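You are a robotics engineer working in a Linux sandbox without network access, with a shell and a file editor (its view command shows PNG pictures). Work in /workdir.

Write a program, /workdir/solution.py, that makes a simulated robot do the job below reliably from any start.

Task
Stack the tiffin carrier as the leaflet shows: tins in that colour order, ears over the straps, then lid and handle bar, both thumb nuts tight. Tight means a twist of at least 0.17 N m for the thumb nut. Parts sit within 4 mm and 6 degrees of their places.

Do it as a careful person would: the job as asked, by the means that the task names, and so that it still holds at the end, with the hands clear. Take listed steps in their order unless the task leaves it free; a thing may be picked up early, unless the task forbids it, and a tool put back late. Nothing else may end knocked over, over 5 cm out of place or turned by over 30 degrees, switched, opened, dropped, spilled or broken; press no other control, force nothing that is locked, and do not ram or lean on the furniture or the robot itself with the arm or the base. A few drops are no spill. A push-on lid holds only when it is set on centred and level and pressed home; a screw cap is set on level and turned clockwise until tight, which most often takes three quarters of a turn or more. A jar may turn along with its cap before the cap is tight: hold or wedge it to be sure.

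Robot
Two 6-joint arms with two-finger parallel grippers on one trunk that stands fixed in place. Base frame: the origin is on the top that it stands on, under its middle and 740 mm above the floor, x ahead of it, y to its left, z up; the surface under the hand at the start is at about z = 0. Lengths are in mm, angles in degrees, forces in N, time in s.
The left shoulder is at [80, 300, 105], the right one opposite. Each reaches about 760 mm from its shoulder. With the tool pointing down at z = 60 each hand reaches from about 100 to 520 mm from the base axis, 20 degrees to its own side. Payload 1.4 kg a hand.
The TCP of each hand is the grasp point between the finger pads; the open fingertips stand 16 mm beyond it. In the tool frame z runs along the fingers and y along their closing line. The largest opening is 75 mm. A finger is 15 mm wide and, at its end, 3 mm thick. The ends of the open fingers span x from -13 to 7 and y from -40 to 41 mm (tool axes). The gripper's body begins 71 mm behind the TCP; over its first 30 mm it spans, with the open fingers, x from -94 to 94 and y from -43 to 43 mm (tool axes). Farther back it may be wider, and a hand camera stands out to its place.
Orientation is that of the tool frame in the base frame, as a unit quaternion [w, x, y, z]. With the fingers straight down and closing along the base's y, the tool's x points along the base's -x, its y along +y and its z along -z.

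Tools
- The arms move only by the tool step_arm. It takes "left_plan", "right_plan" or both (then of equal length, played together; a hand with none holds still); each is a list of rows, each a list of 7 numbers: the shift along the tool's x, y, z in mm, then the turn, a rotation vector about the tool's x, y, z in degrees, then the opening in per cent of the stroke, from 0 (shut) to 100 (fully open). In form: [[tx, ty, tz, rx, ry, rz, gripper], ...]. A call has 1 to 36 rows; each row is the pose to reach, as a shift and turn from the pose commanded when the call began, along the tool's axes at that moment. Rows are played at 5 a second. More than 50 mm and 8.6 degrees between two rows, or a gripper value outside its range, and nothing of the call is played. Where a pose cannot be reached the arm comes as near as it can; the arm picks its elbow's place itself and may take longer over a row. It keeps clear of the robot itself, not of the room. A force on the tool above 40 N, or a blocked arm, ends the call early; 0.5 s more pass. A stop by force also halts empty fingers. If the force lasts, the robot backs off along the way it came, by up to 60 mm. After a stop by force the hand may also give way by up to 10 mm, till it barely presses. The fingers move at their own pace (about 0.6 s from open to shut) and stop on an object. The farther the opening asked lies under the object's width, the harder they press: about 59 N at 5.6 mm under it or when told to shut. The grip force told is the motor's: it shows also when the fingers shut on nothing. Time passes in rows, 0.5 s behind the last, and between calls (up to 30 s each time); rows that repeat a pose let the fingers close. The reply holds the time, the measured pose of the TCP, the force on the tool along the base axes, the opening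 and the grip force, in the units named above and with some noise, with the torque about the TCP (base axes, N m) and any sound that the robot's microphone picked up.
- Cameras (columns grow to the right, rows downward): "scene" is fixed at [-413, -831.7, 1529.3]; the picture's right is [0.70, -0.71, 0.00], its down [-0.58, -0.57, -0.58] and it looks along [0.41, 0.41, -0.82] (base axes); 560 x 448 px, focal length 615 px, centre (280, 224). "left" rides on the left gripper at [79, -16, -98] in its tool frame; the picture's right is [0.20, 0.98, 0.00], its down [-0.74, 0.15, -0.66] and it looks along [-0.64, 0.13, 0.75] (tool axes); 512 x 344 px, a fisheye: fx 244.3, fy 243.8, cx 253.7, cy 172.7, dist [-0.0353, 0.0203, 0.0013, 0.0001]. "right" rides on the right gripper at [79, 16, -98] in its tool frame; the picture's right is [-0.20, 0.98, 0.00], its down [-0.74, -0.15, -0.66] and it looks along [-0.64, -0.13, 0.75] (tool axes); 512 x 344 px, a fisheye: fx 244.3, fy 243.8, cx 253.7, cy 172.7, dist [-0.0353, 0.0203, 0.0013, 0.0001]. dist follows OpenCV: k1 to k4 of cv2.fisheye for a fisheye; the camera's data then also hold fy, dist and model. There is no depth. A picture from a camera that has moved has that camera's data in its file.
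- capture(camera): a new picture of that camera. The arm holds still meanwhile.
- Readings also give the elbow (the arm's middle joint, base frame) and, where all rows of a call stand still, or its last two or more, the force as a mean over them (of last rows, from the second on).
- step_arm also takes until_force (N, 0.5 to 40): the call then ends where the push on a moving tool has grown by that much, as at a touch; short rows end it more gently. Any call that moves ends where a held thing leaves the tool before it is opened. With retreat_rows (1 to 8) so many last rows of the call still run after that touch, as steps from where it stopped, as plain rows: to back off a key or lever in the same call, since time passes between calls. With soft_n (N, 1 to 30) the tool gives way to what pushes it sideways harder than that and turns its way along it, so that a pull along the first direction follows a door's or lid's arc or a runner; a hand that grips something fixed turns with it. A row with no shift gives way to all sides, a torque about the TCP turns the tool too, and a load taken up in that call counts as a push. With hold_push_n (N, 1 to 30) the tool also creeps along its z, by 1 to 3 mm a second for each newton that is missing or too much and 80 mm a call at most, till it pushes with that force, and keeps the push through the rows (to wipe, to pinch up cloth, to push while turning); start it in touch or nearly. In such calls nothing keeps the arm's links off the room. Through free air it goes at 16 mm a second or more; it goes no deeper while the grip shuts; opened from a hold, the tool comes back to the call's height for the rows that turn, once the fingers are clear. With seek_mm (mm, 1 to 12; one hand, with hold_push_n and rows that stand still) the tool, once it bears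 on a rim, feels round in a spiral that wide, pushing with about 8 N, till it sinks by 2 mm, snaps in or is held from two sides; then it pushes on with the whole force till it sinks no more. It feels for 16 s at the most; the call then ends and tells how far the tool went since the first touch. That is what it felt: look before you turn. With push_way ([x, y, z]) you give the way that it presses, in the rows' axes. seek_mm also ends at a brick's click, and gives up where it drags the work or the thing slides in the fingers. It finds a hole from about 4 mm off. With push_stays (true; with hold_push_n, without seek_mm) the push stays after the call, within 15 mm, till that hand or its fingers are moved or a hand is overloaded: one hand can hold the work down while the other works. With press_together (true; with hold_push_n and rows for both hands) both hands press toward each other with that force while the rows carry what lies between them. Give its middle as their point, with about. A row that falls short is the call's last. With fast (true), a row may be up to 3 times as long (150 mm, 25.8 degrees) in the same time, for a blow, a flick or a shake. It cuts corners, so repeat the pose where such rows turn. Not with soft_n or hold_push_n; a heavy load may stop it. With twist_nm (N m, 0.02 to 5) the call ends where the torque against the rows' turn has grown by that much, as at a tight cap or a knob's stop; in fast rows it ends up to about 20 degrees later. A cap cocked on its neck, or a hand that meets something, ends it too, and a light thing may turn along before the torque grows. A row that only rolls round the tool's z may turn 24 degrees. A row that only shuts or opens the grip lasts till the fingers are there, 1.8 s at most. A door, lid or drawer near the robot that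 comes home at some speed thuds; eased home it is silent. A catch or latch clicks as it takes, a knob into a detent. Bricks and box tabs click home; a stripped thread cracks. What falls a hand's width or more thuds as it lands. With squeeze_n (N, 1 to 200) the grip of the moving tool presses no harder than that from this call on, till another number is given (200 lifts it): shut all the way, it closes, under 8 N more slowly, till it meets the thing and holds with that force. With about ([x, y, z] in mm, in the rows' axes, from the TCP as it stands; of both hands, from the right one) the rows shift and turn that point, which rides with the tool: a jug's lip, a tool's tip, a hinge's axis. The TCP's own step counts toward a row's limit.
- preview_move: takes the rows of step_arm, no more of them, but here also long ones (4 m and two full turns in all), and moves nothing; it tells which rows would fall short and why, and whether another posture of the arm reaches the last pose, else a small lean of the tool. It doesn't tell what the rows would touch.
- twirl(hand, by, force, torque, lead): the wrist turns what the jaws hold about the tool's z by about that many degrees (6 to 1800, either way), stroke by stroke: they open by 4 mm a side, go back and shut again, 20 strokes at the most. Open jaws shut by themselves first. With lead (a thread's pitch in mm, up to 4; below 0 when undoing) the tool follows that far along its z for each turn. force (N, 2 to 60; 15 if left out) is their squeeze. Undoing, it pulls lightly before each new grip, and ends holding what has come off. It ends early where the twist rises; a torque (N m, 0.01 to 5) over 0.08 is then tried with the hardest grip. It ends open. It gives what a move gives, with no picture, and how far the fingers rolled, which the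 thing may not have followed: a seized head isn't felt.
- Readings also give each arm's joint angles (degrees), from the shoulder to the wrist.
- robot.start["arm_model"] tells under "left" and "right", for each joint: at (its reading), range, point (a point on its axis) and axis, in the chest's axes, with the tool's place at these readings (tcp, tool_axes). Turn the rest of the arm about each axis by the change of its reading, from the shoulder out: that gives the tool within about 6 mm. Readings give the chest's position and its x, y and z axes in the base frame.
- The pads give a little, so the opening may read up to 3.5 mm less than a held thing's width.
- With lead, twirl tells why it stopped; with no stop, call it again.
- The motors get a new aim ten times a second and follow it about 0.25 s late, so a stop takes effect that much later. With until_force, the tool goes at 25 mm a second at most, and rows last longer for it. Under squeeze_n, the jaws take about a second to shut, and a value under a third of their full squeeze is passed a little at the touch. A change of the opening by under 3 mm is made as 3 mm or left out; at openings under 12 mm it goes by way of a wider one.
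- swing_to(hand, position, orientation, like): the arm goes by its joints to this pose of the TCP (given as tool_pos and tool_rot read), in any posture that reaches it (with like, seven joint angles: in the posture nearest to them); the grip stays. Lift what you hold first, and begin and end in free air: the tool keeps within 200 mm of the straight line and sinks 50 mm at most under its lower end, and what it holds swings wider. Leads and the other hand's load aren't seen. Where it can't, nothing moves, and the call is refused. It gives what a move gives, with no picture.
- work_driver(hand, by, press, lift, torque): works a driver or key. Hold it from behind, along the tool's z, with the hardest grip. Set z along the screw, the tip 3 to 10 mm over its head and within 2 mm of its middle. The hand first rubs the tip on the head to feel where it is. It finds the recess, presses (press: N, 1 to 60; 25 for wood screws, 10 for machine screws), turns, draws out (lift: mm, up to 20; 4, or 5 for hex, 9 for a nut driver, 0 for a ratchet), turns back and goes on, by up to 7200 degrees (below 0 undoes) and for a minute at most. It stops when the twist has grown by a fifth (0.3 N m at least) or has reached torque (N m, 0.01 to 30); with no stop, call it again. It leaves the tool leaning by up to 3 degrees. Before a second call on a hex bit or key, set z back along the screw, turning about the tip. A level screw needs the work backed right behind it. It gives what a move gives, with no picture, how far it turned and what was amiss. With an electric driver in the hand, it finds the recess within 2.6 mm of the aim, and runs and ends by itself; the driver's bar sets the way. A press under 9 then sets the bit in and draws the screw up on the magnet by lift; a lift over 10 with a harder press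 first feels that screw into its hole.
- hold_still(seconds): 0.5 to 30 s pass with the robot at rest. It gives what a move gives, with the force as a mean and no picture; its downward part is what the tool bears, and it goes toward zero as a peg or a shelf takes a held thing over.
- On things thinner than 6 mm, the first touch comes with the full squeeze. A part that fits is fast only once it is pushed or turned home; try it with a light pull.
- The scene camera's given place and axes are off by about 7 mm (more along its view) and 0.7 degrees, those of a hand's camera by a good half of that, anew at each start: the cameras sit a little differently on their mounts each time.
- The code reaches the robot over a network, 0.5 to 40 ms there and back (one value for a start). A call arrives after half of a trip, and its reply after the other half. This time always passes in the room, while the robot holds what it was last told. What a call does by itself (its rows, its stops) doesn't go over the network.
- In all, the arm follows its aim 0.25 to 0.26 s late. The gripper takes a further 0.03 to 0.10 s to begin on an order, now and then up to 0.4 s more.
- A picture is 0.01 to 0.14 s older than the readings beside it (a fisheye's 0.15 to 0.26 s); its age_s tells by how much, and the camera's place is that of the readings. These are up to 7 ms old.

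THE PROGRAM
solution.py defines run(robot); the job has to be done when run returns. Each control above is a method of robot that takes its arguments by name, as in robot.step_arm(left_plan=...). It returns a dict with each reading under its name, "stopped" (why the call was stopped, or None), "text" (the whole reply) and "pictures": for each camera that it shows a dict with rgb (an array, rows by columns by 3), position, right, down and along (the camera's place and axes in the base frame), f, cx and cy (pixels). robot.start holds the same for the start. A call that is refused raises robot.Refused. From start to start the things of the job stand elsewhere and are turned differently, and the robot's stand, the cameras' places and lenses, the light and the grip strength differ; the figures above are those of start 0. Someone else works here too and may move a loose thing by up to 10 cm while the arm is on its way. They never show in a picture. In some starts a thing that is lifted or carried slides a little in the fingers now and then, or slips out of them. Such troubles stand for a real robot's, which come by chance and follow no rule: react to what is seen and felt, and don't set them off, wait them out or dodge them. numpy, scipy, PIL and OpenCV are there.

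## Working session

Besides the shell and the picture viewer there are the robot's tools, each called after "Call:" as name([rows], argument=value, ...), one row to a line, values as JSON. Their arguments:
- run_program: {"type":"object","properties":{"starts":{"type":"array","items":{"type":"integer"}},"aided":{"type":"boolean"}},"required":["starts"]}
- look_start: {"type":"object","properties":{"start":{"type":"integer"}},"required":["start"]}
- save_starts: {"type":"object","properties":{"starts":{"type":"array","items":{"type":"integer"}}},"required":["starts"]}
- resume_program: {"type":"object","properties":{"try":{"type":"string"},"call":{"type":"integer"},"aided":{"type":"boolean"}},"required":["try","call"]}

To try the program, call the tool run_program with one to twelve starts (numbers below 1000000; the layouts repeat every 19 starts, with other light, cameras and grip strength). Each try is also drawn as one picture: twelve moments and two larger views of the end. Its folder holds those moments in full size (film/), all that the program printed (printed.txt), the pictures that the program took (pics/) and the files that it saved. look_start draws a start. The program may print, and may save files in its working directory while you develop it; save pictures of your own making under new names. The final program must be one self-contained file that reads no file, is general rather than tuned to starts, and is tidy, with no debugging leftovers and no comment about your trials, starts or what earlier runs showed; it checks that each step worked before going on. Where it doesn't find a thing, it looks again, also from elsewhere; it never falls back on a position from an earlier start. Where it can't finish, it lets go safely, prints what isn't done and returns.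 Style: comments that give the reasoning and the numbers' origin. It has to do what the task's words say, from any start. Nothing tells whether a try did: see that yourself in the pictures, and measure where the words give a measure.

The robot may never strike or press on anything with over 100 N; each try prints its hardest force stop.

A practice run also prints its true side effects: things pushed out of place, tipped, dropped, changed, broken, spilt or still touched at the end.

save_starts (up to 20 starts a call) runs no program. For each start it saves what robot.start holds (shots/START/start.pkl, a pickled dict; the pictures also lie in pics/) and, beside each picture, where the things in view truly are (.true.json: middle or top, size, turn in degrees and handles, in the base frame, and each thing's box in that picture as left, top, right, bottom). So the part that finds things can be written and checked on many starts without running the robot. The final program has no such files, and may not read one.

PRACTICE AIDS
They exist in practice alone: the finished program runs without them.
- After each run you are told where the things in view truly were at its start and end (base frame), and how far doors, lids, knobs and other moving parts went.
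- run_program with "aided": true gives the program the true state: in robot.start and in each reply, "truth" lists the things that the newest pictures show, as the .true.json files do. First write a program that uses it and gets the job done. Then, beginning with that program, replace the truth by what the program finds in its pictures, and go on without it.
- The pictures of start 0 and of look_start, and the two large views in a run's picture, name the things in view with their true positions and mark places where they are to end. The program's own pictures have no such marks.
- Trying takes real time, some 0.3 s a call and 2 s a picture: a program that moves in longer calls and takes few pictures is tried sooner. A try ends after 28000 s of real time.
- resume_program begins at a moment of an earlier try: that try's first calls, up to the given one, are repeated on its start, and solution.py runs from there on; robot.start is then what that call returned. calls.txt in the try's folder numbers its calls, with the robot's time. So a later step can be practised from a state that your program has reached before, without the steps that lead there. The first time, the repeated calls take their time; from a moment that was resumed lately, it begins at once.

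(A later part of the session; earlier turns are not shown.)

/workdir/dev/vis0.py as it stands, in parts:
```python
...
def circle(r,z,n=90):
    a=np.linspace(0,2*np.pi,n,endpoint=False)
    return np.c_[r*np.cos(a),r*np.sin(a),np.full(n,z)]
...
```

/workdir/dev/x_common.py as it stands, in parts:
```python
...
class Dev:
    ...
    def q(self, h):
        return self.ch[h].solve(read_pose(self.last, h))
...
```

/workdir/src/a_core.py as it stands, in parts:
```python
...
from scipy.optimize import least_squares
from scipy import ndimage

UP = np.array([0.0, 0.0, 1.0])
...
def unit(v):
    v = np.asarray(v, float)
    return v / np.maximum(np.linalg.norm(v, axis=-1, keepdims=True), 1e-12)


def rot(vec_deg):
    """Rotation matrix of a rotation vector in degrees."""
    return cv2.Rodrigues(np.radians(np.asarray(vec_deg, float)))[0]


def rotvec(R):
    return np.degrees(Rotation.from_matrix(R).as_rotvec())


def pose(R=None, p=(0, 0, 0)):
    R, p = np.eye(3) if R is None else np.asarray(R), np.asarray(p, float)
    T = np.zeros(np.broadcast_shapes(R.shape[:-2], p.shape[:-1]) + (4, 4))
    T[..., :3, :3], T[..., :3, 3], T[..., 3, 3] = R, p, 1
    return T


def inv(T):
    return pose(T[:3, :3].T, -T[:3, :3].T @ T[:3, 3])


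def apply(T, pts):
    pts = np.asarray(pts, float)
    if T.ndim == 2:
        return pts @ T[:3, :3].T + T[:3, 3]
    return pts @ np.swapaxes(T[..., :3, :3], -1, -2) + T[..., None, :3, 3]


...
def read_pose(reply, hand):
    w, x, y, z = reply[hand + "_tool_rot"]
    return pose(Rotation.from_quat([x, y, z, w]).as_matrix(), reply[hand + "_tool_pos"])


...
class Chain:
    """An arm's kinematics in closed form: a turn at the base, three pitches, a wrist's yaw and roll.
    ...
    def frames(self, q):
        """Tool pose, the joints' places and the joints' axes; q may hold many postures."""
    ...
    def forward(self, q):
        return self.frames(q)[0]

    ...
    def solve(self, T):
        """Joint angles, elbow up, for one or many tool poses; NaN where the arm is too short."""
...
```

View /workdir/dev/a.png

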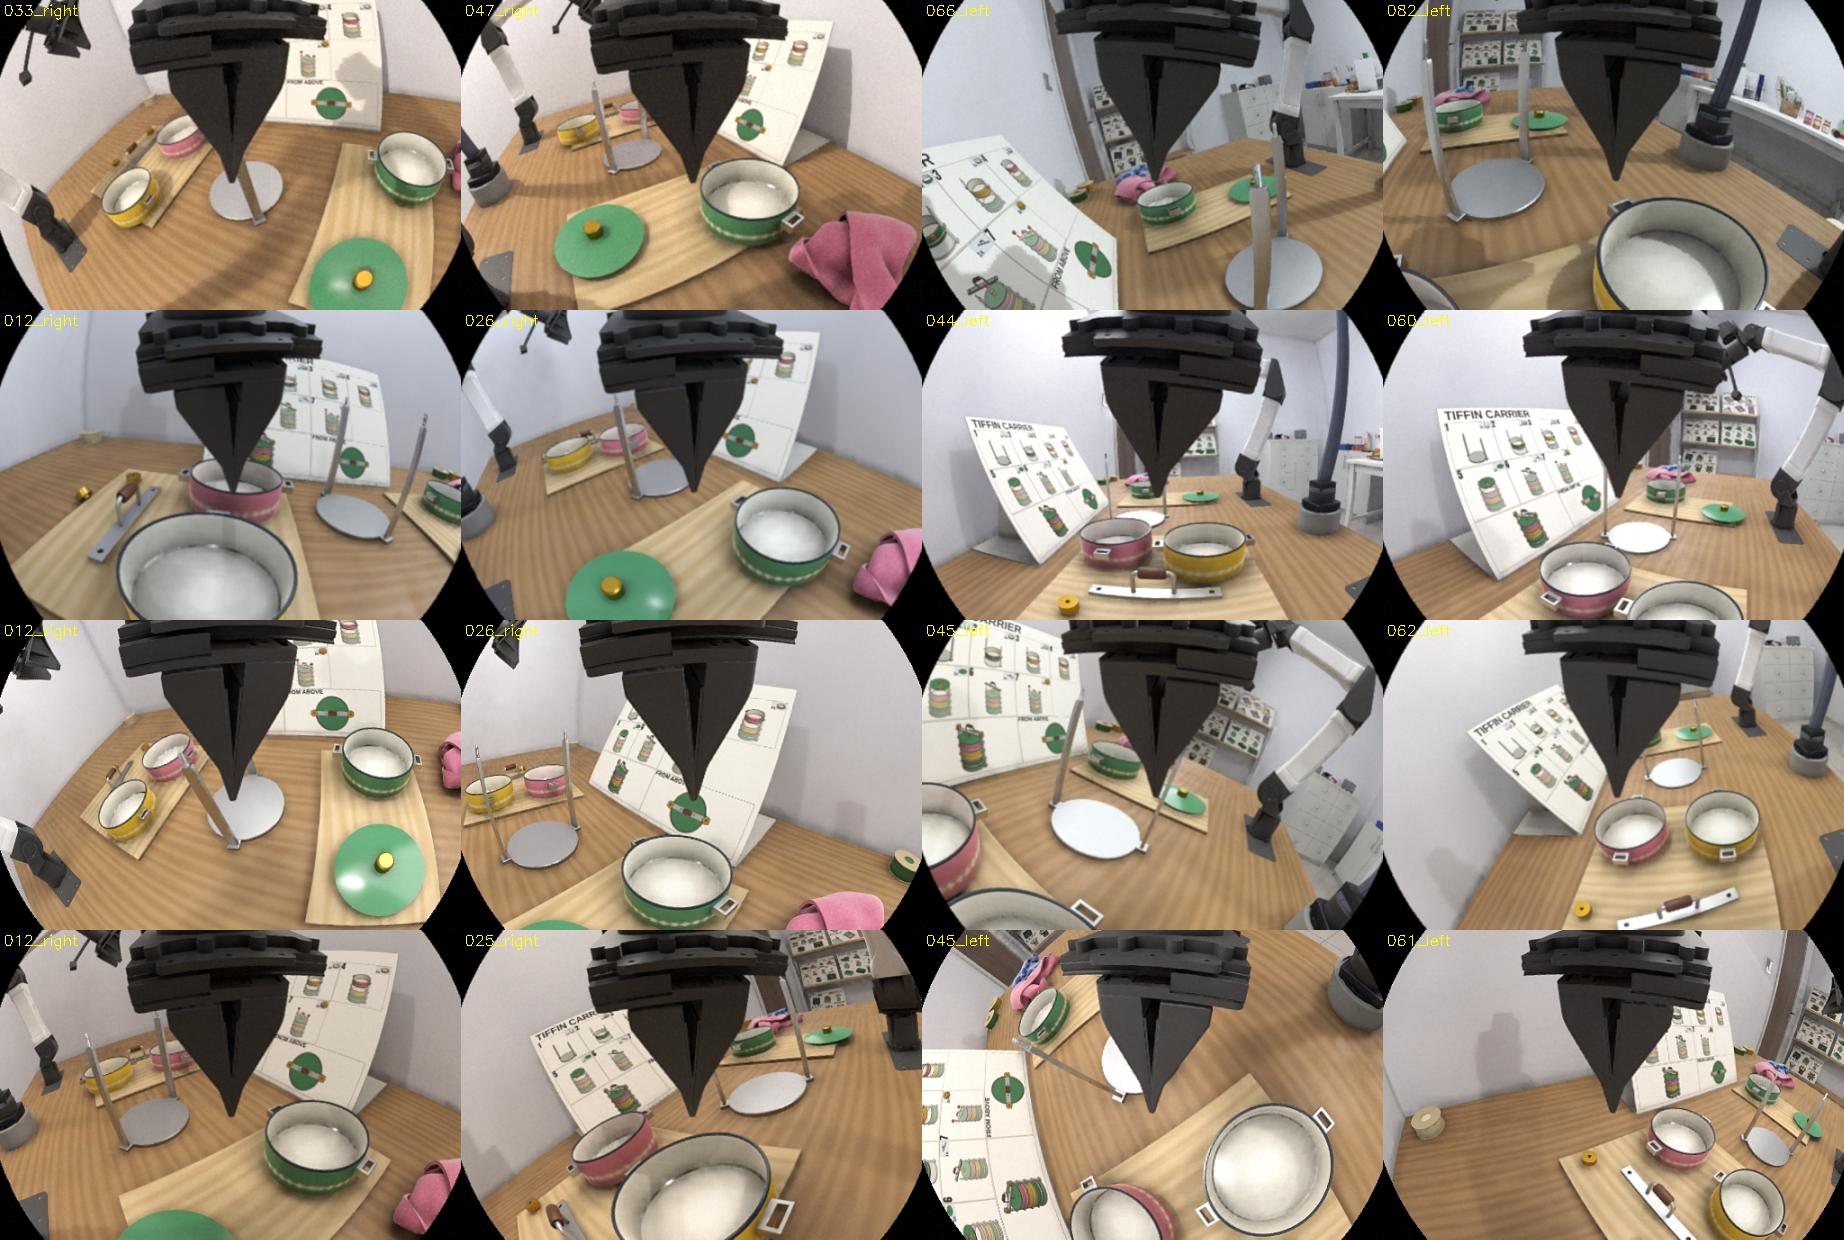

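```bash
cd /workdir && cat > src/b_shapes.py <<'E'


# ---------------------------------------------------------------- shapes

# What sets the inner side of an edge apart from its outer side.
ANY, DARK, LIGHT, STEEL, GREEN, BRASS = range(6)


class Solid:
    """A box, or with round_ a cylinder along its z: it hides what is behind it and is kept clear of."""

    def __init__(self, centre, half, round_=False, axes=None):
        self.T, self.half, self.round = pose(axes, centre), np.array(half, float), round_

    def moved(self, T):
        T = T @ self.T
        return Solid(T[:3, 3], self.half, self.round, T[:3, :3])

    def local(self, points):
        return (points - self.T[:3, 3]) @ self.T[:3, :3]

    def distance(self, points):
        p = np.abs(self.local(points))
        if self.round:
            p = np.stack([np.hypot(p[..., 0], p[..., 1]), p[..., 2]], -1) - self.half[1:]
        else:
            p = p - self.half
        return np.sqrt((np.maximum(p, 0) ** 2).sum(-1)) + np.minimum(p.max(-1), 0)

    def hides(self, eye, points, grow):
        """Whether the lines of sight from eye to points pass through the solid, grown by so much."""
        o, half = self.local(eye), self.half + grow
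        d = self.local(points) - o + 1e-9
        near, far = (-np.sign(d) * half - o) / d, (np.sign(d) * half - o) / d
        if self.round:
            a, b = (d[..., :2] ** 2).sum(-1), d[..., :2] @ o[:2]
            gap = b * b - a * (o[:2] @ o[:2] - half[0] ** 2)
            root = np.sign(gap) * np.sqrt(np.abs(gap))
            near[..., :2], far[..., :2] = ((-b - root) / a)[..., None], ((-b + root) / a)[..., None]
        return np.maximum(near.max(-1), 0) < np.minimum(far.min(-1), 1)


def block(x0, x1, half_y, z0, z1):
    return Solid([(x0 + x1) / 2, 0, (z0 + z1) / 2], [abs(x1 - x0) / 2, half_y, (z1 - z0) / 2])


def drum(radius, z0, z1, x=0.0, y=0.0):
    return Solid([x, y, (z0 + z1) / 2], [radius, radius, (z1 - z0) / 2], True)


def edges(points, along, outward, kind):
    """Samples of an edge as rows: place (3), direction (3), the way off the part (3), kind."""
    rows = np.empty((len(points), 10))
    rows[:, :3], rows[:, 3:6], rows[:, 6:9], rows[:, 9] = points, along, outward, kind
    return rows


def line(a, b, outward, kind, count):
    a, b = np.array(a, float), np.array(b, float)
    share = (np.arange(count) + 1.0) / (count + 1)
    return edges(a + share[:, None] * (b - a), unit(b - a), outward, kind)


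def ring(radius, z, kind, count, x=0.0, way=1):
    a = (np.arange(count) + 0.5) * 2 * np.pi / count
    out = np.c_[np.cos(a), np.sin(a), 0 * a]
    return edges(out * radius + [x, 0, z], np.cross(UP, out), out * way, kind)


def oblong(x0, x1, half_y, z, kind, counts, way=1):
    """The four sides of a level rectangle; counts are for the sides at x0, at x1 and along x."""
    out = np.sign(x1 - x0) * way
    return np.vstack([line([x0, -half_y, z], [x0, half_y, z], [-out, 0, 0], kind, counts[0]),
                      line([x1, -half_y, z], [x1, half_y, z], [out, 0, 0], kind, counts[1])]
                     + [line([x0, s * half_y, z], [x1, s * half_y, z], [0, s * way, 0], kind, counts[2])
                        for s in (-1, 1)])


def flanks(core, radius, eye):
    """Both outlines, as seen from eye, of a round rod or wire whose middle runs along core."""
    out = unit(np.cross(core[:, 3:6], core[:, :3] - eye))
    return np.vstack([edges(core[:, :3] + s * radius * out, core[:, 3:6], s * out, core[:, 9]) for s in (-1, 1)])
E
cat > dev/shapes_fit.py <<'E'
S=dict(rimR=58.5,rimZ=43.5,rimr=1.3,earX=75,earY=12,earZ=38,earZ0=28,slot0=64.5,slot1=71.5,slotY=8.5,wallR=59,
 discR=61,discZ=4,tabX=76.5,tabY=10,strap0=66,strap1=70,strapY=7.5,strapZ=155,studX=68,studR=2.5,studZ=173,
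 lidR=60,lidZ=6,lidr=1.0,knobR=9.5,knobZ=27,
 barX=80,barY=9,barZ=4,holeX=68,holeR=3,gripZ=37,gripR=7,gripX=18,postX=25,postR=2.5,
 nutR=12.5,nutZ=14,nutZ0=5,boreR=2.5)
def tin_edges(eye):
    E=[flanks(ring(S['rimR'],S['rimZ'],DARK,60),S['rimr'],eye)]
    for s in (-1,1):
        E+=[oblong(s*60,s*S['earX'],S['earY'],S['earZ'],STEEL,(0,5,3)),oblong(s*S['slot0'],s*S['slot1'],S['slotY'],S['earZ'],LIGHT,(3,3,1),-1),
            line([s*S['earX'],-12,S['earZ0']],[s*S['earX'],12,S['earZ0']],[0,0,-1],ANY,3)]
    E+=[flanks(line([0,0,8],[0,0,38],UP,ANY,4),S['wallR'],eye)*1]
    e=E[-1]; d=np.hypot(*eye[:2]); k=min(S['wallR']/d,1); u=eye*[1,1,0]/d
    e[:,:3]=e[:,:3]*[np.sqrt(1-k*k),np.sqrt(1-k*k),1]+u*k*S['wallR']
    return np.vstack(E)
def tin_solids(): return [drum(S['wallR'],0,S['rimZ']-1.5)]+[block(s*58,s*S['earX'],S['earY'],S['earZ0'],S['earZ']) for s in (-1,1)]
def frame_edges(eye):
    E=[ring(S['discR'],S['discZ'],STEEL,60)]
    for s in (-1,1):
        E+=[oblong(s*62,s*S['tabX'],S['tabY'],S['discZ'],STEEL,(0,3,2))]
        E+=[line([s*x,y,8],[s*x,y,150],[s*(x-68),y,0],ANY,14) for x in (S['strap0'],S['strap1']) for y in (-S['strapY'],S['strapY'])]
        E+=[flanks(line([s*S['studX'],0,158],[s*S['studX'],0,172],UP,ANY,4),S['studR'],eye)]
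        E+=[oblong(s*S['strap0'],s*S['strap1'],S['strapY'],S['strapZ'],ANY,(3,3,1))]
        u=unit((np.array([s*68,0,0])-eye)*[1,1,0])
        E+=[edges([np.array([s*S['studX'],0,S['studZ']])+u*S['studR']*0.7],np.cross(u,UP),UP+u,ANY)]
    return np.vstack(E)
def frame_solids(): return [drum(S['discR'],0,S['discZ'])]+[block(s*S['strap0'],s*S['strap1'],S['strapY'],0,S['strapZ']) for s in (-1,1)]+[drum(S['studR'],150,S['studZ'],s*S['studX']) for s in (-1,1)]
def lid_edges(eye):
    r=ring(S['lidR']-S['lidr'],S['lidZ'],GREEN,60); f=flanks(r,S['lidr'],eye)
    return np.vstack([f[60:] if f[0,6:9]@r[0,6:9]<0 else f[:60],ring(S['knobR']-.5,S['knobZ'],LIGHT,12),flanks(line([0,0,16],[0,0,26],UP,BRASS,2),S['knobR'],eye)])
def lid_solids(): return [drum(S['knobR']-1,10,S['knobZ']),drum(30,6,11)]
def bar_edges(eye):
    E=[oblong(-S['barX'],S['barX'],S['barY'],S['barZ'],STEEL,(4,4,20))]
    for s in (-1,1):
        E+=[ring(S['holeR'],S['barZ'],DARK,8,s*S['holeX']),flanks(line([s*S['postX'],0,6],[s*S['postX'],0,28],UP,ANY,3),S['postR'],eye)]
        u=unit((eye-[0,0,37])*[0,1,1])
        if s*eye[0]<18: E+=[edges([np.array([s*S['gripX'],0,S['gripZ']])+u*S['gripR']],np.cross(u,[1,0,0]),[s,0,0],DARK)]
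        else: E+=[edges([np.array([s*S['gripX'],0,S['gripZ']])+u*S['gripR']],np.cross(u,[1,0,0]),[s,0,0],ANY)]
    E+=[flanks(line([-16,0,S['gripZ']],[16,0,S['gripZ']],UP,DARK,6),S['gripR'],eye)]
    return np.vstack(E)
def bar_solids(): return [block(-80,80,9,0,S['barZ']),Solid([0,0,S['gripZ']],[S['gripR'],S['gripR'],S['gripX']],True,rot([0,90,0]))]+[drum(S['postR'],0,36,s*S['postX']) for s in (-1,1)]
def nut_edges(eye):
    return np.vstack([ring(S['nutR'],S['nutZ'],ANY,24),ring(S['nutR'],S['nutZ0'],BRASS,24),ring(S['boreR'],S['nutZ'],DARK,8)])
def nut_solids(): return [drum(S['nutR'],S['nutZ0'],S['nutZ'])]
MODELS={'tiffin tin':(tin_edges,tin_solids),'tiffin carrier frame':(frame_edges,frame_solids),'tiffin lid':(lid_edges,lid_solids),'handle bar':(bar_edges,bar_solids),'thumb nut':(nut_edges,nut_solids)}
E
cat > src/c_view.py <<'E'


# ---------------------------------------------------------------- pictures

def traits(rgb):
    """Per colour, how much it is what each kind of edge has on its inner side (ANY has no such trait)."""
    r, g, b = rgb[..., 0], rgb[..., 1], rgb[..., 2]
    top, low = np.maximum(np.maximum(r, g), b), np.minimum(np.minimum(r, g), b)
    # The constants in the divisors keep the grain of dark pixels from passing for colour.
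    light = 0.5 * np.log(np.maximum(r + g + b, 0) + 30)
    gold = np.minimum(r, g)
    return np.stack([0 * r, -light, light, (low - top) / (top + 20),
                     (g - np.maximum(r, b)) / (g + 20), (gold - b) / (gold + 20)], -1)


def contrast(inner, outer, kind):
    """How well the colours on an edge's two sides suit its kind: about 0.1 or more at a clear edge."""
    kind = np.broadcast_to(kind, inner.shape[:-1])
    signed = np.take_along_axis(traits(inner) - traits(outer), kind[..., None], -1)[..., 0]
    plain = np.abs(inner - outer).sum(-1) / ((inner + outer).sum(-1) + 60)
    return np.where(kind == ANY, plain, signed)


def finger_hulls(opening):
    """Convex pieces of the gripper in the tool frame, as its own and the other hand's camera show it."""
    hulls = [[[x, y, z] for x in (-94, 7) for y in (-48, 48) for z in (-62, -110)]]
    for side in (-1, 1):
        for part in (FINGER[:2], FINGER[1:]):
            hulls.append([[x, side * (opening / 2 + y), z] for z, back, thick in part
                          for x in (back, FINGER_FRONT) for y in (0, thick)])
    return [np.array(h, float) for h in hulls]


class View:
    """One picture of a hand camera. T is the camera's pose in the base frame, as best known."""

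    def __init__(self, picture, gain=1.0):
        self.rgb = cv2.GaussianBlur(picture["rgb"].astype(np.float32) * np.float32(gain), (0, 0), 0.6)
        self.focal = np.array([picture["f"], picture["fy"]])
        self.centre = np.array([picture["cx"], picture["cy"]])
        self.bend = np.r_[np.asarray(picture["dist"])[::-1], 1.0]
        axes = np.array([picture["right"], picture["down"], picture["along"]]).T
        self.T = pose(Rotation.from_matrix(axes).as_matrix(), picture["position"])
        rows, columns = np.indices(self.rgb.shape[:2])
        # The lens's image circle ends about 262 px from the centre.
        self.free = (np.hypot(columns - self.centre[0], rows - self.centre[1]) < 256).astype(np.uint8)
        self.free[:3] = self.free[-3:] = self.free[:, :3] = self.free[:, -3:] = 0

    def mask_gripper(self, mount, opening):
        for hull in finger_hulls(opening):
            corners = apply(inv(mount), hull)
            for face in ConvexHull(corners).simplices:
                rim = np.concatenate([np.linspace(corners[face[i - 1]], corners[face[i]], 6) for i in range(3)])
                outline = np.round(self.pixels(rim)).astype(np.int32)
                cv2.fillPoly(self.free, [outline], 0)
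                cv2.polylines(self.free, [outline], True, 0, 4)

    def pixels(self, points):
        """Where points given in the camera's own frame show."""
        off = np.maximum(np.hypot(points[..., 0], points[..., 1]), 1e-9)
        angle = np.arctan2(off, points[..., 2])
        scale = angle * np.polyval(self.bend, np.minimum(angle, 1.6) ** 2) / off
        return points[..., :2] * scale[..., None] * self.focal + self.centre

    def project(self, points):
        return self.pixels((np.asarray(points, float) - self.T[:3, 3]) @ self.T[:3, :3])

    def on_level(self, uv, z):
        """The point at height z that a pixel shows; NaN above the horizon."""
        m = (np.asarray(uv, float) - self.centre) / self.focal
        angle = bent = np.maximum(np.linalg.norm(m, axis=-1, keepdims=True), 1e-9)
        for _ in range(5):
            angle = bent / np.polyval(self.bend, angle ** 2)
        ray = np.concatenate([m * np.sin(angle) / bent, np.cos(angle)], -1) @ self.T[:3, :3].T
        reach = (z - self.T[2, 3]) / ray[..., 2:]
        return self.T[:3, 3] + ray * np.where(reach > 0, reach, np.nan)

    def shows(self, uv):
        at = np.clip(np.round(np.nan_to_num(uv)), 0, np.array(self.free.shape[::-1]) - 1).astype(int)
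        return self.free[at[..., 1], at[..., 0]] > 0

    def colours(self, uv, how=cv2.INTER_LINEAR):
        spots = np.asarray(uv, np.float32).reshape(-1, 2)
        grid = np.pad(spots, ((0, 1024 - len(spots) % 1024), (0, 0))).reshape(-1, 1024, 2)
        found = cv2.remap(self.rgb, grid, None, how, borderMode=cv2.BORDER_REPLICATE)
        return found.reshape(-1, 3)[:len(spots)].reshape(np.shape(uv)[:-1] + (3,))

    def lay(self, rows, T):
        """Pixels and outward picture normals of edge samples of a part at T (one pose or many)."""
        M = inv(self.T) @ T
        uv, ahead, off = (self.pixels(apply(M, rows[:, :3] + 0.1 * step))
                          for step in (0, rows[:, 3:6], rows[:, 6:9]))
        normal = unit(ahead - uv)[..., ::-1] * [1, -1]
        return uv, normal * np.where(((off - uv) * normal).sum(-1, keepdims=True) < 0, -1, 1)

    def rate(self, rows, uv, normal, width):
        """Per edge sample, from 0 to 1, whether the picture has such an edge within width pixels."""
        fit = contrast(self.colours(uv - width * normal), self.colours(uv + width * normal), rows[:, 9].astype(int))
        return np.clip(fit / 0.2, -0.3, 1) * self.shows(uv)

    def trace(self, rows, uv, normal, reach):
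        """For each edge sample the offset (px, outward) of the likeliest edge near it, and its strength."""
        steps = np.arange(-reach - 2, reach + 2.1, 0.5)
        spots = uv[:, None] + steps[:, None] * normal[:, None]
        beside = (normal[:, ::-1] * [1, -1])[:, None]
        profile = sum(self.colours(spots + k * beside, cv2.INTER_CUBIC) for k in (-1, 0, 1)) / 3
        slope = np.linalg.norm(profile[:, 4:-2] - profile[:, 2:-4], axis=-1)
        suits = np.clip(contrast(profile[:, :-6], profile[:, 6:], rows[:, 9:].astype(int)) / 0.06, 0, 1)
        strength = (slope / (slope + 12) * suits)[:, 1:-1]
        before, here, after = slope[:, :-2], slope[:, 1:-1], slope[:, 2:]
        offset = steps[4:-4] + 0.25 * (after - before) / np.maximum(2 * here - before - after, 1e-6)
        strength = strength * ((here >= before) & (here > after)) * self.shows(spots[:, 4:-4])
        best = np.argmax(strength * np.exp(-(steps[4:-4] / reach) ** 2), axis=1)[:, None]
        return np.take_along_axis(offset, best, 1)[:, 0], np.take_along_axis(strength, best, 1)[:, 0]
E
sed -i 's/^from scipy import ndimage/from scipy import ndimage\nfrom scipy.spatial import ConvexHull/' src/a_core.py
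cat > dev/lib.py <<'E'
import pickle,json,sys,glob,time
for f in ['a_core','b_shapes']: exec(open(f'/workdir/src/{f}.py').read())
FINGER=[(16,-5,2.5),(-10,-30,6.5),(-42,-94,19),(-50,-94,22),(-65,-94,22)]; FINGER_FRONT=7
exec(open('/workdir/src/c_view.py').read())
np.set_printoptions(precision=2,suppress=True,linewidth=200,floatmode='fixed',sign=' ')
def canvas(v,s=2): return cv2.resize(np.clip(v.rgb[...,::-1],0,255).astype(np.uint8),None,fx=s,fy=s,interpolation=cv2.INTER_CUBIC)
def dots(im,uv,col,s=2,r=0):
    for u in np.reshape(uv,(-1,2)):
        if np.isfinite(u).all() and abs(u).max()<5000: cv2.circle(im,tuple(map(int,np.round((u+.5)*s-.5))),r,col,-1)
def tile(ims,cols):
    ims=list(ims)
    while len(ims)%cols: ims.append(np.zeros_like(ims[0]))
    return np.vstack([np.hstack(ims[i:i+cols]) for i in range(0,len(ims),cols)])
E
cat > dev/shapecal.py <<'E'
exec(open('dev/lib.py').read()); exec(open('dev/shapes_fit.py').read())
import os
if os.path.exists('dev/S.json'): S.update(json.load(open('dev/S.json')))
V=[];OBJ={}
for run in ['003_start0','005_start2','005_start3','005_start8','005_start16']:
    L=pickle.load(open(f'runs/{run}/log.pkl','rb')); last=L[0][2]; prev={}
    for n,kw,r,c in L:
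        if n=='capture':
            h=kw['camera']
            if h=='scene': continue
            v=View(r['pictures'][h]); v.T0=v.T.copy(); v.tool=read_pose(last,h); v.run=run; v.hand=h
            v.chain=Chain(L[0][2],h); v.q=v.chain.solve(v.tool); v.qc=v.chain.solve(c[h])
            v.mask_gripper(inv(v.tool)@v.T,last[h+'_gripper_width']); v.free=cv2.erode(v.free,np.ones((9,9),np.uint8))
            v.obj=[]
            for t in r['truth']:
                if t['name'] in MODELS and not t['tilt']:
                    k=(run,t['name'],*t['centre'])
                    if k not in OBJ: OBJ[k]=dict(name=t['name'],x0=np.array([*t['centre'][:2],t['yaw']]),z=t['foot_top_z'][0],i=len(OBJ)); OBJ[k]['x']=OBJ[k]['x0'].copy()
                    v.obj.append(OBJ[k])
            if sum(o['name'].startswith('tiffin') for o in v.obj)>=3 or (run[2]=='3' and len(v.obj)>=3): V.append(v)
        else: last=r
def OT(o): return pose(rot([0,0,o['x'][2]]),[*o['x'][:2],o['z']])
def rowsof(v):
    out=[]
    for o in v.obj:
        T=OT(o); eye=apply(inv(T),v.T[:3,3]); E=MODELS[o['name']][0](eye); P=apply(T,E[:,:3])
        ok=np.ones(len(E),bool)
        for o2 in v.obj:
            for s in MODELS[o2['name']][1](): ok&=~s.moved(OT(o2)).hides(v.T[:3,3],P,-0.3 if o2 is o else 2)
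        out.append((o,T,eye,E,ok))
    return out
def world(v):
    W=[]
    for o,T,eye,E,ok in rowsof(v):
        E=E[ok].copy(); E[:,:3]=apply(T,E[:,:3]); E[:,3:6]=E[:,3:6]@T[:3,:3].T; E[:,6:9]=E[:,6:9]@T[:3,:3].T; W.append(E)
    return np.vstack(W)
def grad(v,P,n):
    return np.stack([((v.project(P+d*.05)-v.project(P-d*.05))*n).sum(-1)*10 for d in np.eye(3)],-1)
def nudge(T,d): return pose(rot(d[3:])@T[:3,:3],T[:3,3]+d[:3])
def fitcam(v,reaches):
    for reach in reaches:
        E=world(v); uv,n=v.lay(E,np.eye(4)); off,st=v.trace(E,uv,n,reach)
        g=grad(v,E[:,:3],n); J=-np.c_[g,np.radians(np.cross(E[:,:3]-v.T[:3,3],g))]
        st=st*np.where(E[:,9]==ANY,0.3,1)
        d=np.zeros(6)
        for sc in np.linspace(reach/2,max(reach/6,.4),6):
            w=st/(1+((off-J@d)/sc)**2)**2
            d=np.linalg.solve(J.T@(J*w[:,None])+np.diag([.02]*3+[.2]*3)*reach,J.T@(w*off))
        v.T=nudge(v.T,d)
    k=v.shows(uv)&(E[:,9]!=ANY)
    return ((abs(off-J@d)<0.8)&(st>.2))[k].sum()/max(k.sum(),1),k.sum()
if os.path.exists('dev/camT.pkl'):
    for v,(T,sc) in zip(V,pickle.load(open('dev/camT.pkl','rb'))): v.T=T; v.sc=sc
else:
  for v in V:
    E=world(v); E=E[E[:,9]!=ANY][::2]
    G=np.array([[0,0,0,*(v.T[:3,:3]@[a,b,c])] for a in np.arange(-7,7.1,.5) for b in np.arange(-7,7.1,.5) for c in (-4,-2,0,2,4)])
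    Ts=np.array([nudge(v.T,g) for g in G]); M=v.T@np.linalg.inv(Ts)
    sc=v.rate(E,*v.lay(E,M),2).mean(-1); best=(-1,)
    for i in np.argsort(-sc)[:4]:
        v.T=Ts[i]; s=fitcam(v,[12,10,8,6,4,3,2,2])
        if s[0]>best[0]: best=(*s,v.T)
    v.T=best[2]; v.sc=best[:2]
# retry weak ones from neighbours' correction
for v in V:
    if v.sc[0]<.7:
        best=(*v.sc,v.T)
        for u in [u for u in V if u.run==v.run and u.hand==v.hand and u.sc[0]>.55][:4]:
            v.T=v.T0@inv(u.T0)@u.T; s=fitcam(v,[12,10,8,6,4,3,2,2])
            if s[0]>best[0]: best=(*s,v.T)
        v.T=best[2]; v.sc=best[:2]
print(np.array([v.sc[0] for v in V]))
keys=list(S); G=[v for v in V if v.sc[0]>.4 and v.sc[1]>120]
for it in range(7):
    N=len(keys)+3*len(OBJ)+6*len(G); H=np.zeros((N,N)); b=np.zeros(N)
    for vi,v in enumerate(G):
        for o,T,eye,E,ok in rowsof(v):
            if not ok.any(): continue
            e=E[ok]; uv,n=v.lay(e,T); off,st=v.trace(e,uv,n,3 if it<3 else 2)
            P=apply(T,e[:,:3]); g=grad(v,P,n); dist=np.linalg.norm(P-v.T[:3,3],axis=1)
            Js=[]
            for k in keys:
                S[k]+=.05; d=(MODELS[o['name']][0](eye)[ok,:3]-e[:,:3])*20; S[k]-=.05
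                Js.append(((d@T[:3,:3].T)*g).sum(-1))
            J=np.c_[np.array(Js).T,g[:,:2],np.radians(np.cross(P-T[:3,3],g))[:,2],-g,-np.radians(np.cross(P-v.T[:3,3],g))]
            w=st/(1+(off/(1.2 if it<3 else .6))**2)**2/.4**2*np.minimum(1,(220/dist)**3)
            idx=np.r_[np.arange(len(keys)),len(keys)+3*o['i']+np.arange(3),len(keys)+3*len(OBJ)+6*vi+np.arange(6)]
            H[np.ix_(idx,idx)]+=J.T@(J*w[:,None]); b[idx]+=J.T@(w*off)
    for o in OBJ.values():
        i=len(keys)+3*o['i']+np.arange(3); H[i,i]+=1/.15**2; b[i]+=(o['x0']-o['x'])/.15**2
    H+=np.eye(N)*.3; d=np.linalg.solve(H,b)
    for i,k in enumerate(keys): S[k]+=d[i]
    for o in OBJ.values(): o['x']+=d[len(keys)+3*o['i']:][:3]
    for vi,v in enumerate(G): v.T=nudge(v.T,d[len(keys)+3*len(OBJ)+6*vi:][:6])
sd=np.sqrt(np.diag(np.linalg.inv(H)))
print(' '.join(f'{k}={S[k]:.2f}({sd[i]:.2f})' for i,k in enumerate(keys)))
json.dump(S,open('dev/S.json','w'))
for v in V: v.sc=fitcam(v,[2,2])
pickle.dump([(v.T,v.sc) for v in V],open('dev/camT.pkl','wb'))
pickle.dump([dict(run=v.run,hand=v.hand,T=v.T,T0=v.T0,tool=v.tool,q=v.q,qc=v.qc,sc=v.sc) for v in V],open('dev/camdata.pkl','wb'))
ims=[]
for v in [G[i] for i in (3,16,40,75)]:
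    im=canvas(v); E=world(v); uv,n=v.lay(E,np.eye(4)); off,st=v.trace(E,uv,n,2); k=(abs(off)<.8)&(st>.2)
    dots(im,uv[k],(0,255,0)); dots(im,uv[~k],(0,0,255)); im[cv2.resize(v.free,None,fx=2,fy=2)==0]//=2; ims.append(im[::-1,::-1][150:])
cv2.imwrite('dev/a.png',tile(ims,2))
E
time python3 dev/shapecal.py
```

```text
[ 0.75  0.73  0.73  0.74  0.71  0.72  0.63  0.74  0.85  0.85  0.87  0.81  0.59  0.76  0.81  0.71  0.58  0.78  0.77  0.66  0.64  0.78  0.65  0.67  0.72  0.70  0.64  0.58  0.65  0.58  0.68  0.56  0.64
  0.66  0.53  0.65  0.67  0.80  0.71  0.58  0.69  0.66  0.71  0.58  0.74  0.69  0.62  0.64  0.85  0.74  0.56  0.72  0.60  0.83  0.57  0.74  0.61  0.69  0.50  0.61  0.72  0.56  0.62  0.72  0.67  0.74
  0.65  0.61  0.68  0.60  0.65  0.60  0.62  0.66  0.64  0.62  0.79  0.66  0.66  0.58  0.70  0.66  0.63  0.62  0.64  0.67  0.79  0.69  0.77  0.76  0.57  0.72  0.69  0.86  0.66  0.76  0.68  0.86  0.66
  0.62  0.74  0.51  0.71  0.62  0.70  0.51  0.80  0.62  0.58  0.62  0.80  0.71  0.73  0.62  0.66  0.76  0.72  0.69  0.77  0.79  0.68  0.76  0.76  0.70  0.75  0.69  0.72  0.78  0.81  0.75  0.65  0.79
  0.63  0.70  0.75  0.72  0.78  0.77  0.70]
rimR=58.51(0.01) rimZ=42.93(0.16) rimr=1.32(0.00) earX=74.94(0.03) earY=11.02(0.02) earZ=36.20(0.16) earZ0=26.68(0.18) slot0=65.09(0.03) slot1=71.84(0.03) slotY=7.82(0.04) wallR=58.87(0.04) discR=62.74(0.03) discZ=6.30(0.16) tabX=76.45(0.07) tabY=9.21(0.06) strap0=66.16(0.03) strap1=70.89(0.03) strapY=6.82(0.02) strapZ=155.91(0.16) studX=68.51(0.04) studR=2.35(0.03) studZ=172.04(0.18) lidR=60.00(0.04) lidZ=7.32(0.17) lidr=0.03(0.12) knobR=9.48(0.04) knobZ=26.46(0.18) barX=79.83(0.07) barY=8.85(0.03) barZ=5.28(0.17) holeX=68.45(0.07) holeR=2.91(0.04) gripZ=35.60(0.17) gripR=7.31(0.03) gripX=17.72(0.15) postX=24.02(0.06) postR=2.79(0.04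) nutR=12.19(0.02) nutZ=13.45(0.17) nutZ0=3.63(0.19) boreR=2.38(0.04)
real	9m3.161s
user	8m49.976s
sys	0m15.986s
```

View /workdir/dev/a.png

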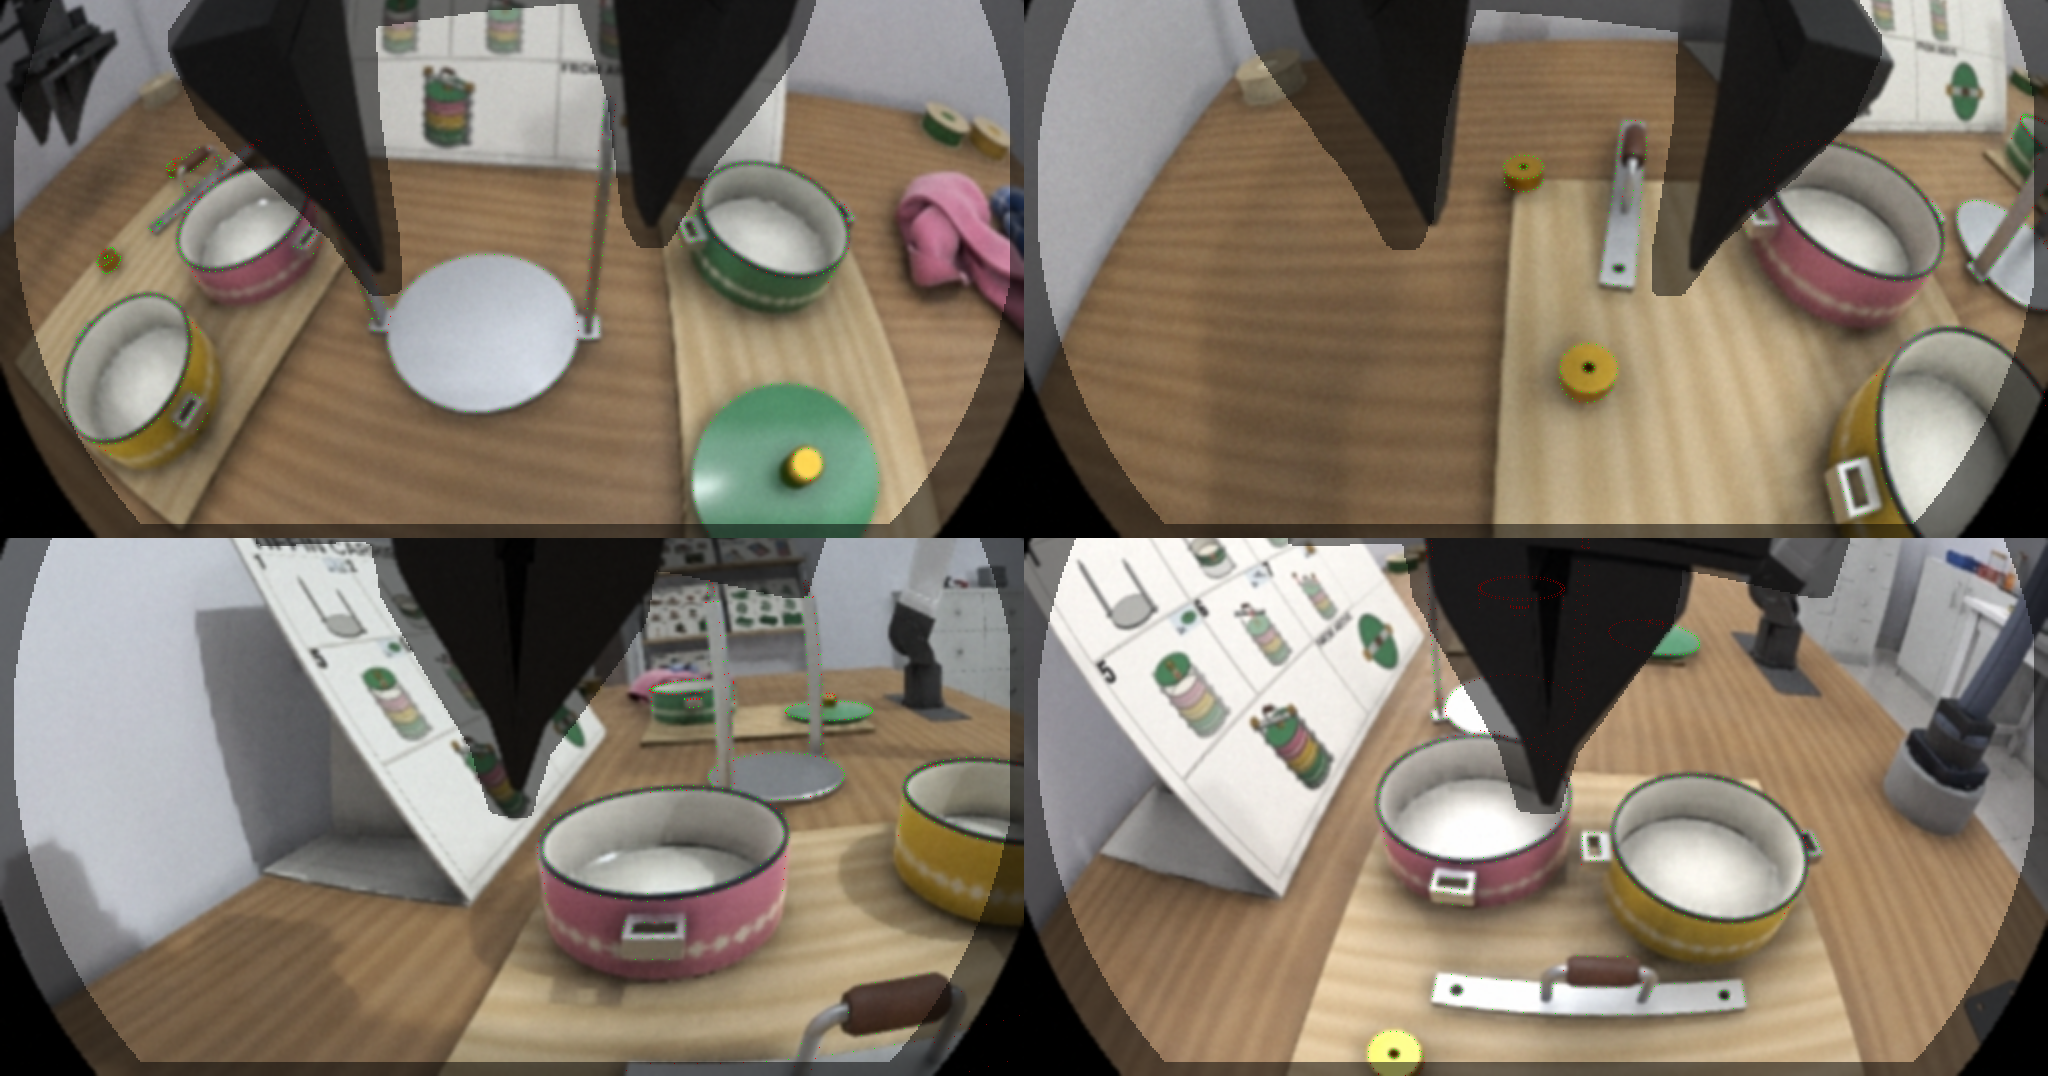

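```bash
cd /workdir
cat > dev/errfit.py <<'E'
exec(open('dev/lib.py').read())
D=pickle.load(open('dev/camdata.pkl','rb'))
st=pickle.load(open('shots/0/start.pkl','rb'))
def grav(C,q):
    T,P,A=C.frames(q)
    coms=[(1,(P[:,1]+P[:,2])/2,1.47),(2,(P[:,2]+P[:,3])/2,0.98),(3,P[:,4]+A[:,4]*55+(P[:,3]-P[:,4])*.2,0.47),(4,P[:,4],0.4),(5,apply(T,[[-40,0,-90]])[:,0],0.6)]
    tau=np.zeros(q.shape)
    for k,c,m in coms:
        for j in range(k+1): tau[:,j]+=(np.cross(c-P[:,j],[0,0,-9.81e-3*m])*A[:,j]).sum(-1)
    return tau
for key in sorted({(d['run'],d['hand']) for d in D}):
    d=[x for x in D if (x['run'],x['hand'])==key and x['sc'][1]>200]
    if len(d)<9: continue
    C=Chain(st,key[1]); q=np.array([x['q'] for x in d]); T=np.array([x['T'] for x in d]); T[:,2,3]+=0.7
    M0=inv(d[0]['tool'])@d[0]['T0']; tau=grav(C,q); lag=np.clip(np.array([x['qc'] for x in d])-q,-1.5,1.5)
    print(key,len(d))
    for name,feats in [('off',[]),('off+g',[tau]),('off+sg',[np.tanh(tau/.1)]),('off+g+sg',[tau,np.tanh(tau/.1)]),('off+g+lag',[tau,lag]),('off+g+q',[tau,q/50])]:
        def res(x,raw=False):
            dq=x[6:12]+sum(f*x[12+6*i:18+6*i] for i,f in enumerate(feats))
            P=C.forward(q+dq)@M0@pose(rot(x[3:6]),x[:3])
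            e=np.c_[T[:,:3,3]-P[:,:3,3],rotvec(T[:,:3,:3]@P[:,:3,:3].transpose(0,2,1))]
            if raw: return e
            return np.r_[(e/[.5,.5,.5,.12,.12,.12]).ravel(),x[:3]/2.5,x[3:6]/.3,x[6:]/3]
        x=least_squares(res,np.zeros(12+6*len(feats))).x
        print('  %-10s'%name,np.sqrt((res(x,1)**2).mean(0)),x if name in('off+g+sg',) else '')
E
python3 dev/errfit.py
```

```text
('003_start0', 'right') 9
  off        [ 1.22  1.70  2.14  0.29  0.28  0.36] 
  off+g      [ 1.21  1.71  2.14  0.27  0.28  0.36] 
  off+sg     [ 1.23  1.70  2.13  0.26  0.30  0.35] 
  off+g+sg   [ 1.17  1.70  2.16  0.24  0.30  0.35] [ 0.14 -0.81  3.72 -0.38 -0.20 -0.19 -0.74  0.29 -1.23  1.21  1.06  1.09 -0.00 -0.02  0.38 -0.52  3.89  0.53 -0.00  0.29 -1.23  0.35 -1.14  5.29]
  off+g+lag  [ 1.04  1.31  1.85  0.29  0.33  0.13] 
  off+g+q    [ 1.27  1.70  2.03  0.20  0.20  0.37] 
('005_start16', 'left') 14
  off        [ 2.64  4.81  1.95  0.55  0.37  0.77] 
  off+g      [ 2.46  4.77  1.82  0.44  0.45  0.73] 
  off+sg     [ 2.76  4.90  2.08  0.44  0.36  0.63] 
  off+g+sg   [ 2.51  4.72  1.87  0.41  0.43  0.66] [ 0.29 -2.91  0.12 -0.26 -0.36 -0.33  1.49  1.06 -1.69  2.18  0.39  0.69 -0.00 -0.06  0.24  0.49  4.84  0.81 -0.00  1.06 -1.69  2.03 -0.68  7.96]
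  off+g+lag  [ 2.18  4.06  1.81  0.35  0.30  0.55] 
  off+g+q    [ 2.13  3.14  1.76  0.39  0.39  0.64] 
('005_start16', 'right') 14
  off        [ 3.00  3.52  4.71  0.63  0.68  1.00] 
  off+g      [ 3.30  3.70  3.71  0.53  0.58  0.95] 
  off+sg     [ 2.88  3.48  4.40  0.56  0.70  0.99] 
  off+g+sg   [ 3.35  3.75  3.64  0.53  0.55  0.93] [-1.73  1.60 -3.51 -1.02  0.05  0.14  0.86 -0.25  2.59  0.96 -1.79 -2.13  0.00  0.06 -0.86  1.47 11.34 -0.08  0.00 -0.41  2.59 -2.60 -0.86 -0.70]
  off+g+lag  [ 2.47  3.06  2.40  0.41  0.69  0.67] 
  off+g+q    [ 2.16  3.22  2.97  0.57  0.53  0.84] 
('005_start2', 'left') 14
  off        [ 2.19  3.30  2.28  0.62  0.29  0.33] 
  off+g      [ 1.85  3.38  1.76  0.37  0.29  0.38] 
  off+sg     [ 2.20  3.38  2.08  0.50  0.27  0.36] 
  off+g+sg   [ 1.84  3.33  1.81  0.37  0.27  0.39] [ 3.77 -5.97  7.75  0.08  0.27  0.09  0.76  0.64 -3.56  6.10 -0.09 -1.25  0.00 -0.07  0.98  0.47  5.85 -0.14 -0.00  0.64 -3.56 -2.81 -0.31 -1.40]
  off+g+lag  [ 1.48  2.62  1.85  0.37  0.29  0.28] 
  off+g+q    [ 1.38  2.29  1.66  0.33  0.33  0.37] 
('005_start2', 'right') 14
  off        [ 1.03  2.01  1.73  0.45  0.38  0.57] 
  off+g      [ 1.01  2.11  1.46  0.36  0.28  0.55] 
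  off+sg     [ 1.03  2.05  1.76  0.39  0.36  0.54] 
  off+g+sg   [ 1.00  2.12  1.45  0.35  0.28  0.55] [-2.53 -2.46  2.77 -1.20 -0.40 -0.32  0.38  0.51  0.10  0.05 -0.34  5.55  0.00 -0.13 -0.16  0.48  1.38  0.24  0.00  0.52  0.10  1.61  0.25  2.43]
  off+g+lag  [ 1.18  2.15  1.43  0.33  0.24  0.35] 
  off+g+q    [ 0.88  1.82  1.34  0.33  0.27  0.36] 
('005_start3', 'left') 14
  off        [ 2.46  3.06  2.45  0.61  0.54  0.78] 
  off+g      [ 2.52  3.18  2.18  0.51  0.39  0.72] 
  off+sg     [ 2.46  3.03  2.42  0.62  0.54  0.70] 
  off+g+sg   [ 2.41  3.26  2.24  0.46  0.43  0.67] [-0.91  0.13  0.60 -0.54  0.58  0.55  0.26 -0.13 -0.83  2.66 -0.85 -0.79 -0.00  0.02  0.19  1.11  8.41 -0.44 -0.00 -0.13 -0.83 -2.72 -0.85 -4.32]
  off+g+lag  [ 2.37  2.83  1.96  0.48  0.40  0.52] 
  off+g+q    [ 1.85  3.04  2.15  0.45  0.35  0.65] 
('005_start3', 'right') 14
  off        [ 3.71  3.63  3.60  0.44  0.38  0.76] 
  off+g      [ 3.76  3.51  2.21  0.54  0.27  0.76] 
  off+sg     [ 3.60  3.62  3.53  0.46  0.28  0.71] 
  off+g+sg   [ 3.72  3.52  2.19  0.54  0.27  0.71] [  0.95   0.52 -15.50  -0.10   0.07   0.06   0.22  -1.12   4.39   0.00   0.22  -5.25  -0.00   0.10  -1.42   1.48   2.12   0.60   0.00  -1.18   4.39  -3.89   0.05   6.13]
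  off+g+lag  [ 3.43  3.75  2.09  0.46  0.25  0.57] 
  off+g+q    [ 3.38  3.67  2.00  0.46  0.19  0.73] 
('005_start8', 'left') 14
  off        [ 1.37  1.43  1.32  0.41  0.33  0.38] 
  off+g      [ 1.32  1.28  1.34  0.40  0.27  0.38] 
  off+sg     [ 1.36  1.43  1.32  0.41  0.29  0.37] 
  off+g+sg   [ 1.36  1.28  1.34  0.40  0.25  0.37] [ 0.97 -2.25 -0.62  0.12  0.33  0.28 -0.31  0.18 -0.82 -0.70  0.09 -1.98  0.00 -0.07  0.40  0.70 -1.28  0.11 -0.00  0.18 -0.82  0.33  0.38  1.16]
  off+g+lag  [ 1.21  1.36  1.20  0.31  0.27  0.35] 
  off+g+q    [ 1.37  1.19  1.31  0.39  0.25  0.36] 
('005_start8', 'right') 14
  off        [ 2.98  4.88  1.90  0.35  0.40  0.86] 
  off+g      [ 2.90  4.92  1.62  0.26  0.34  0.82] 
  off+sg     [ 2.98  4.94  1.93  0.31  0.31  0.78] 
  off+g+sg   [ 2.86  4.94  1.57  0.26  0.33  0.79] [-4.77 -3.22 17.86 -0.53 -0.08  0.16 -0.54  0.51 -2.35  0.10 -0.30 -0.36  0.00 -0.05  0.67  0.14  1.37  0.53  0.00  0.53 -2.35  3.50  0.49  5.32]
  off+g+lag  [ 2.68  5.07  1.36  0.21  0.24  0.52] 
  off+g+q    [ 2.22  3.35  1.30  0.25  0.26  0.50] 
```

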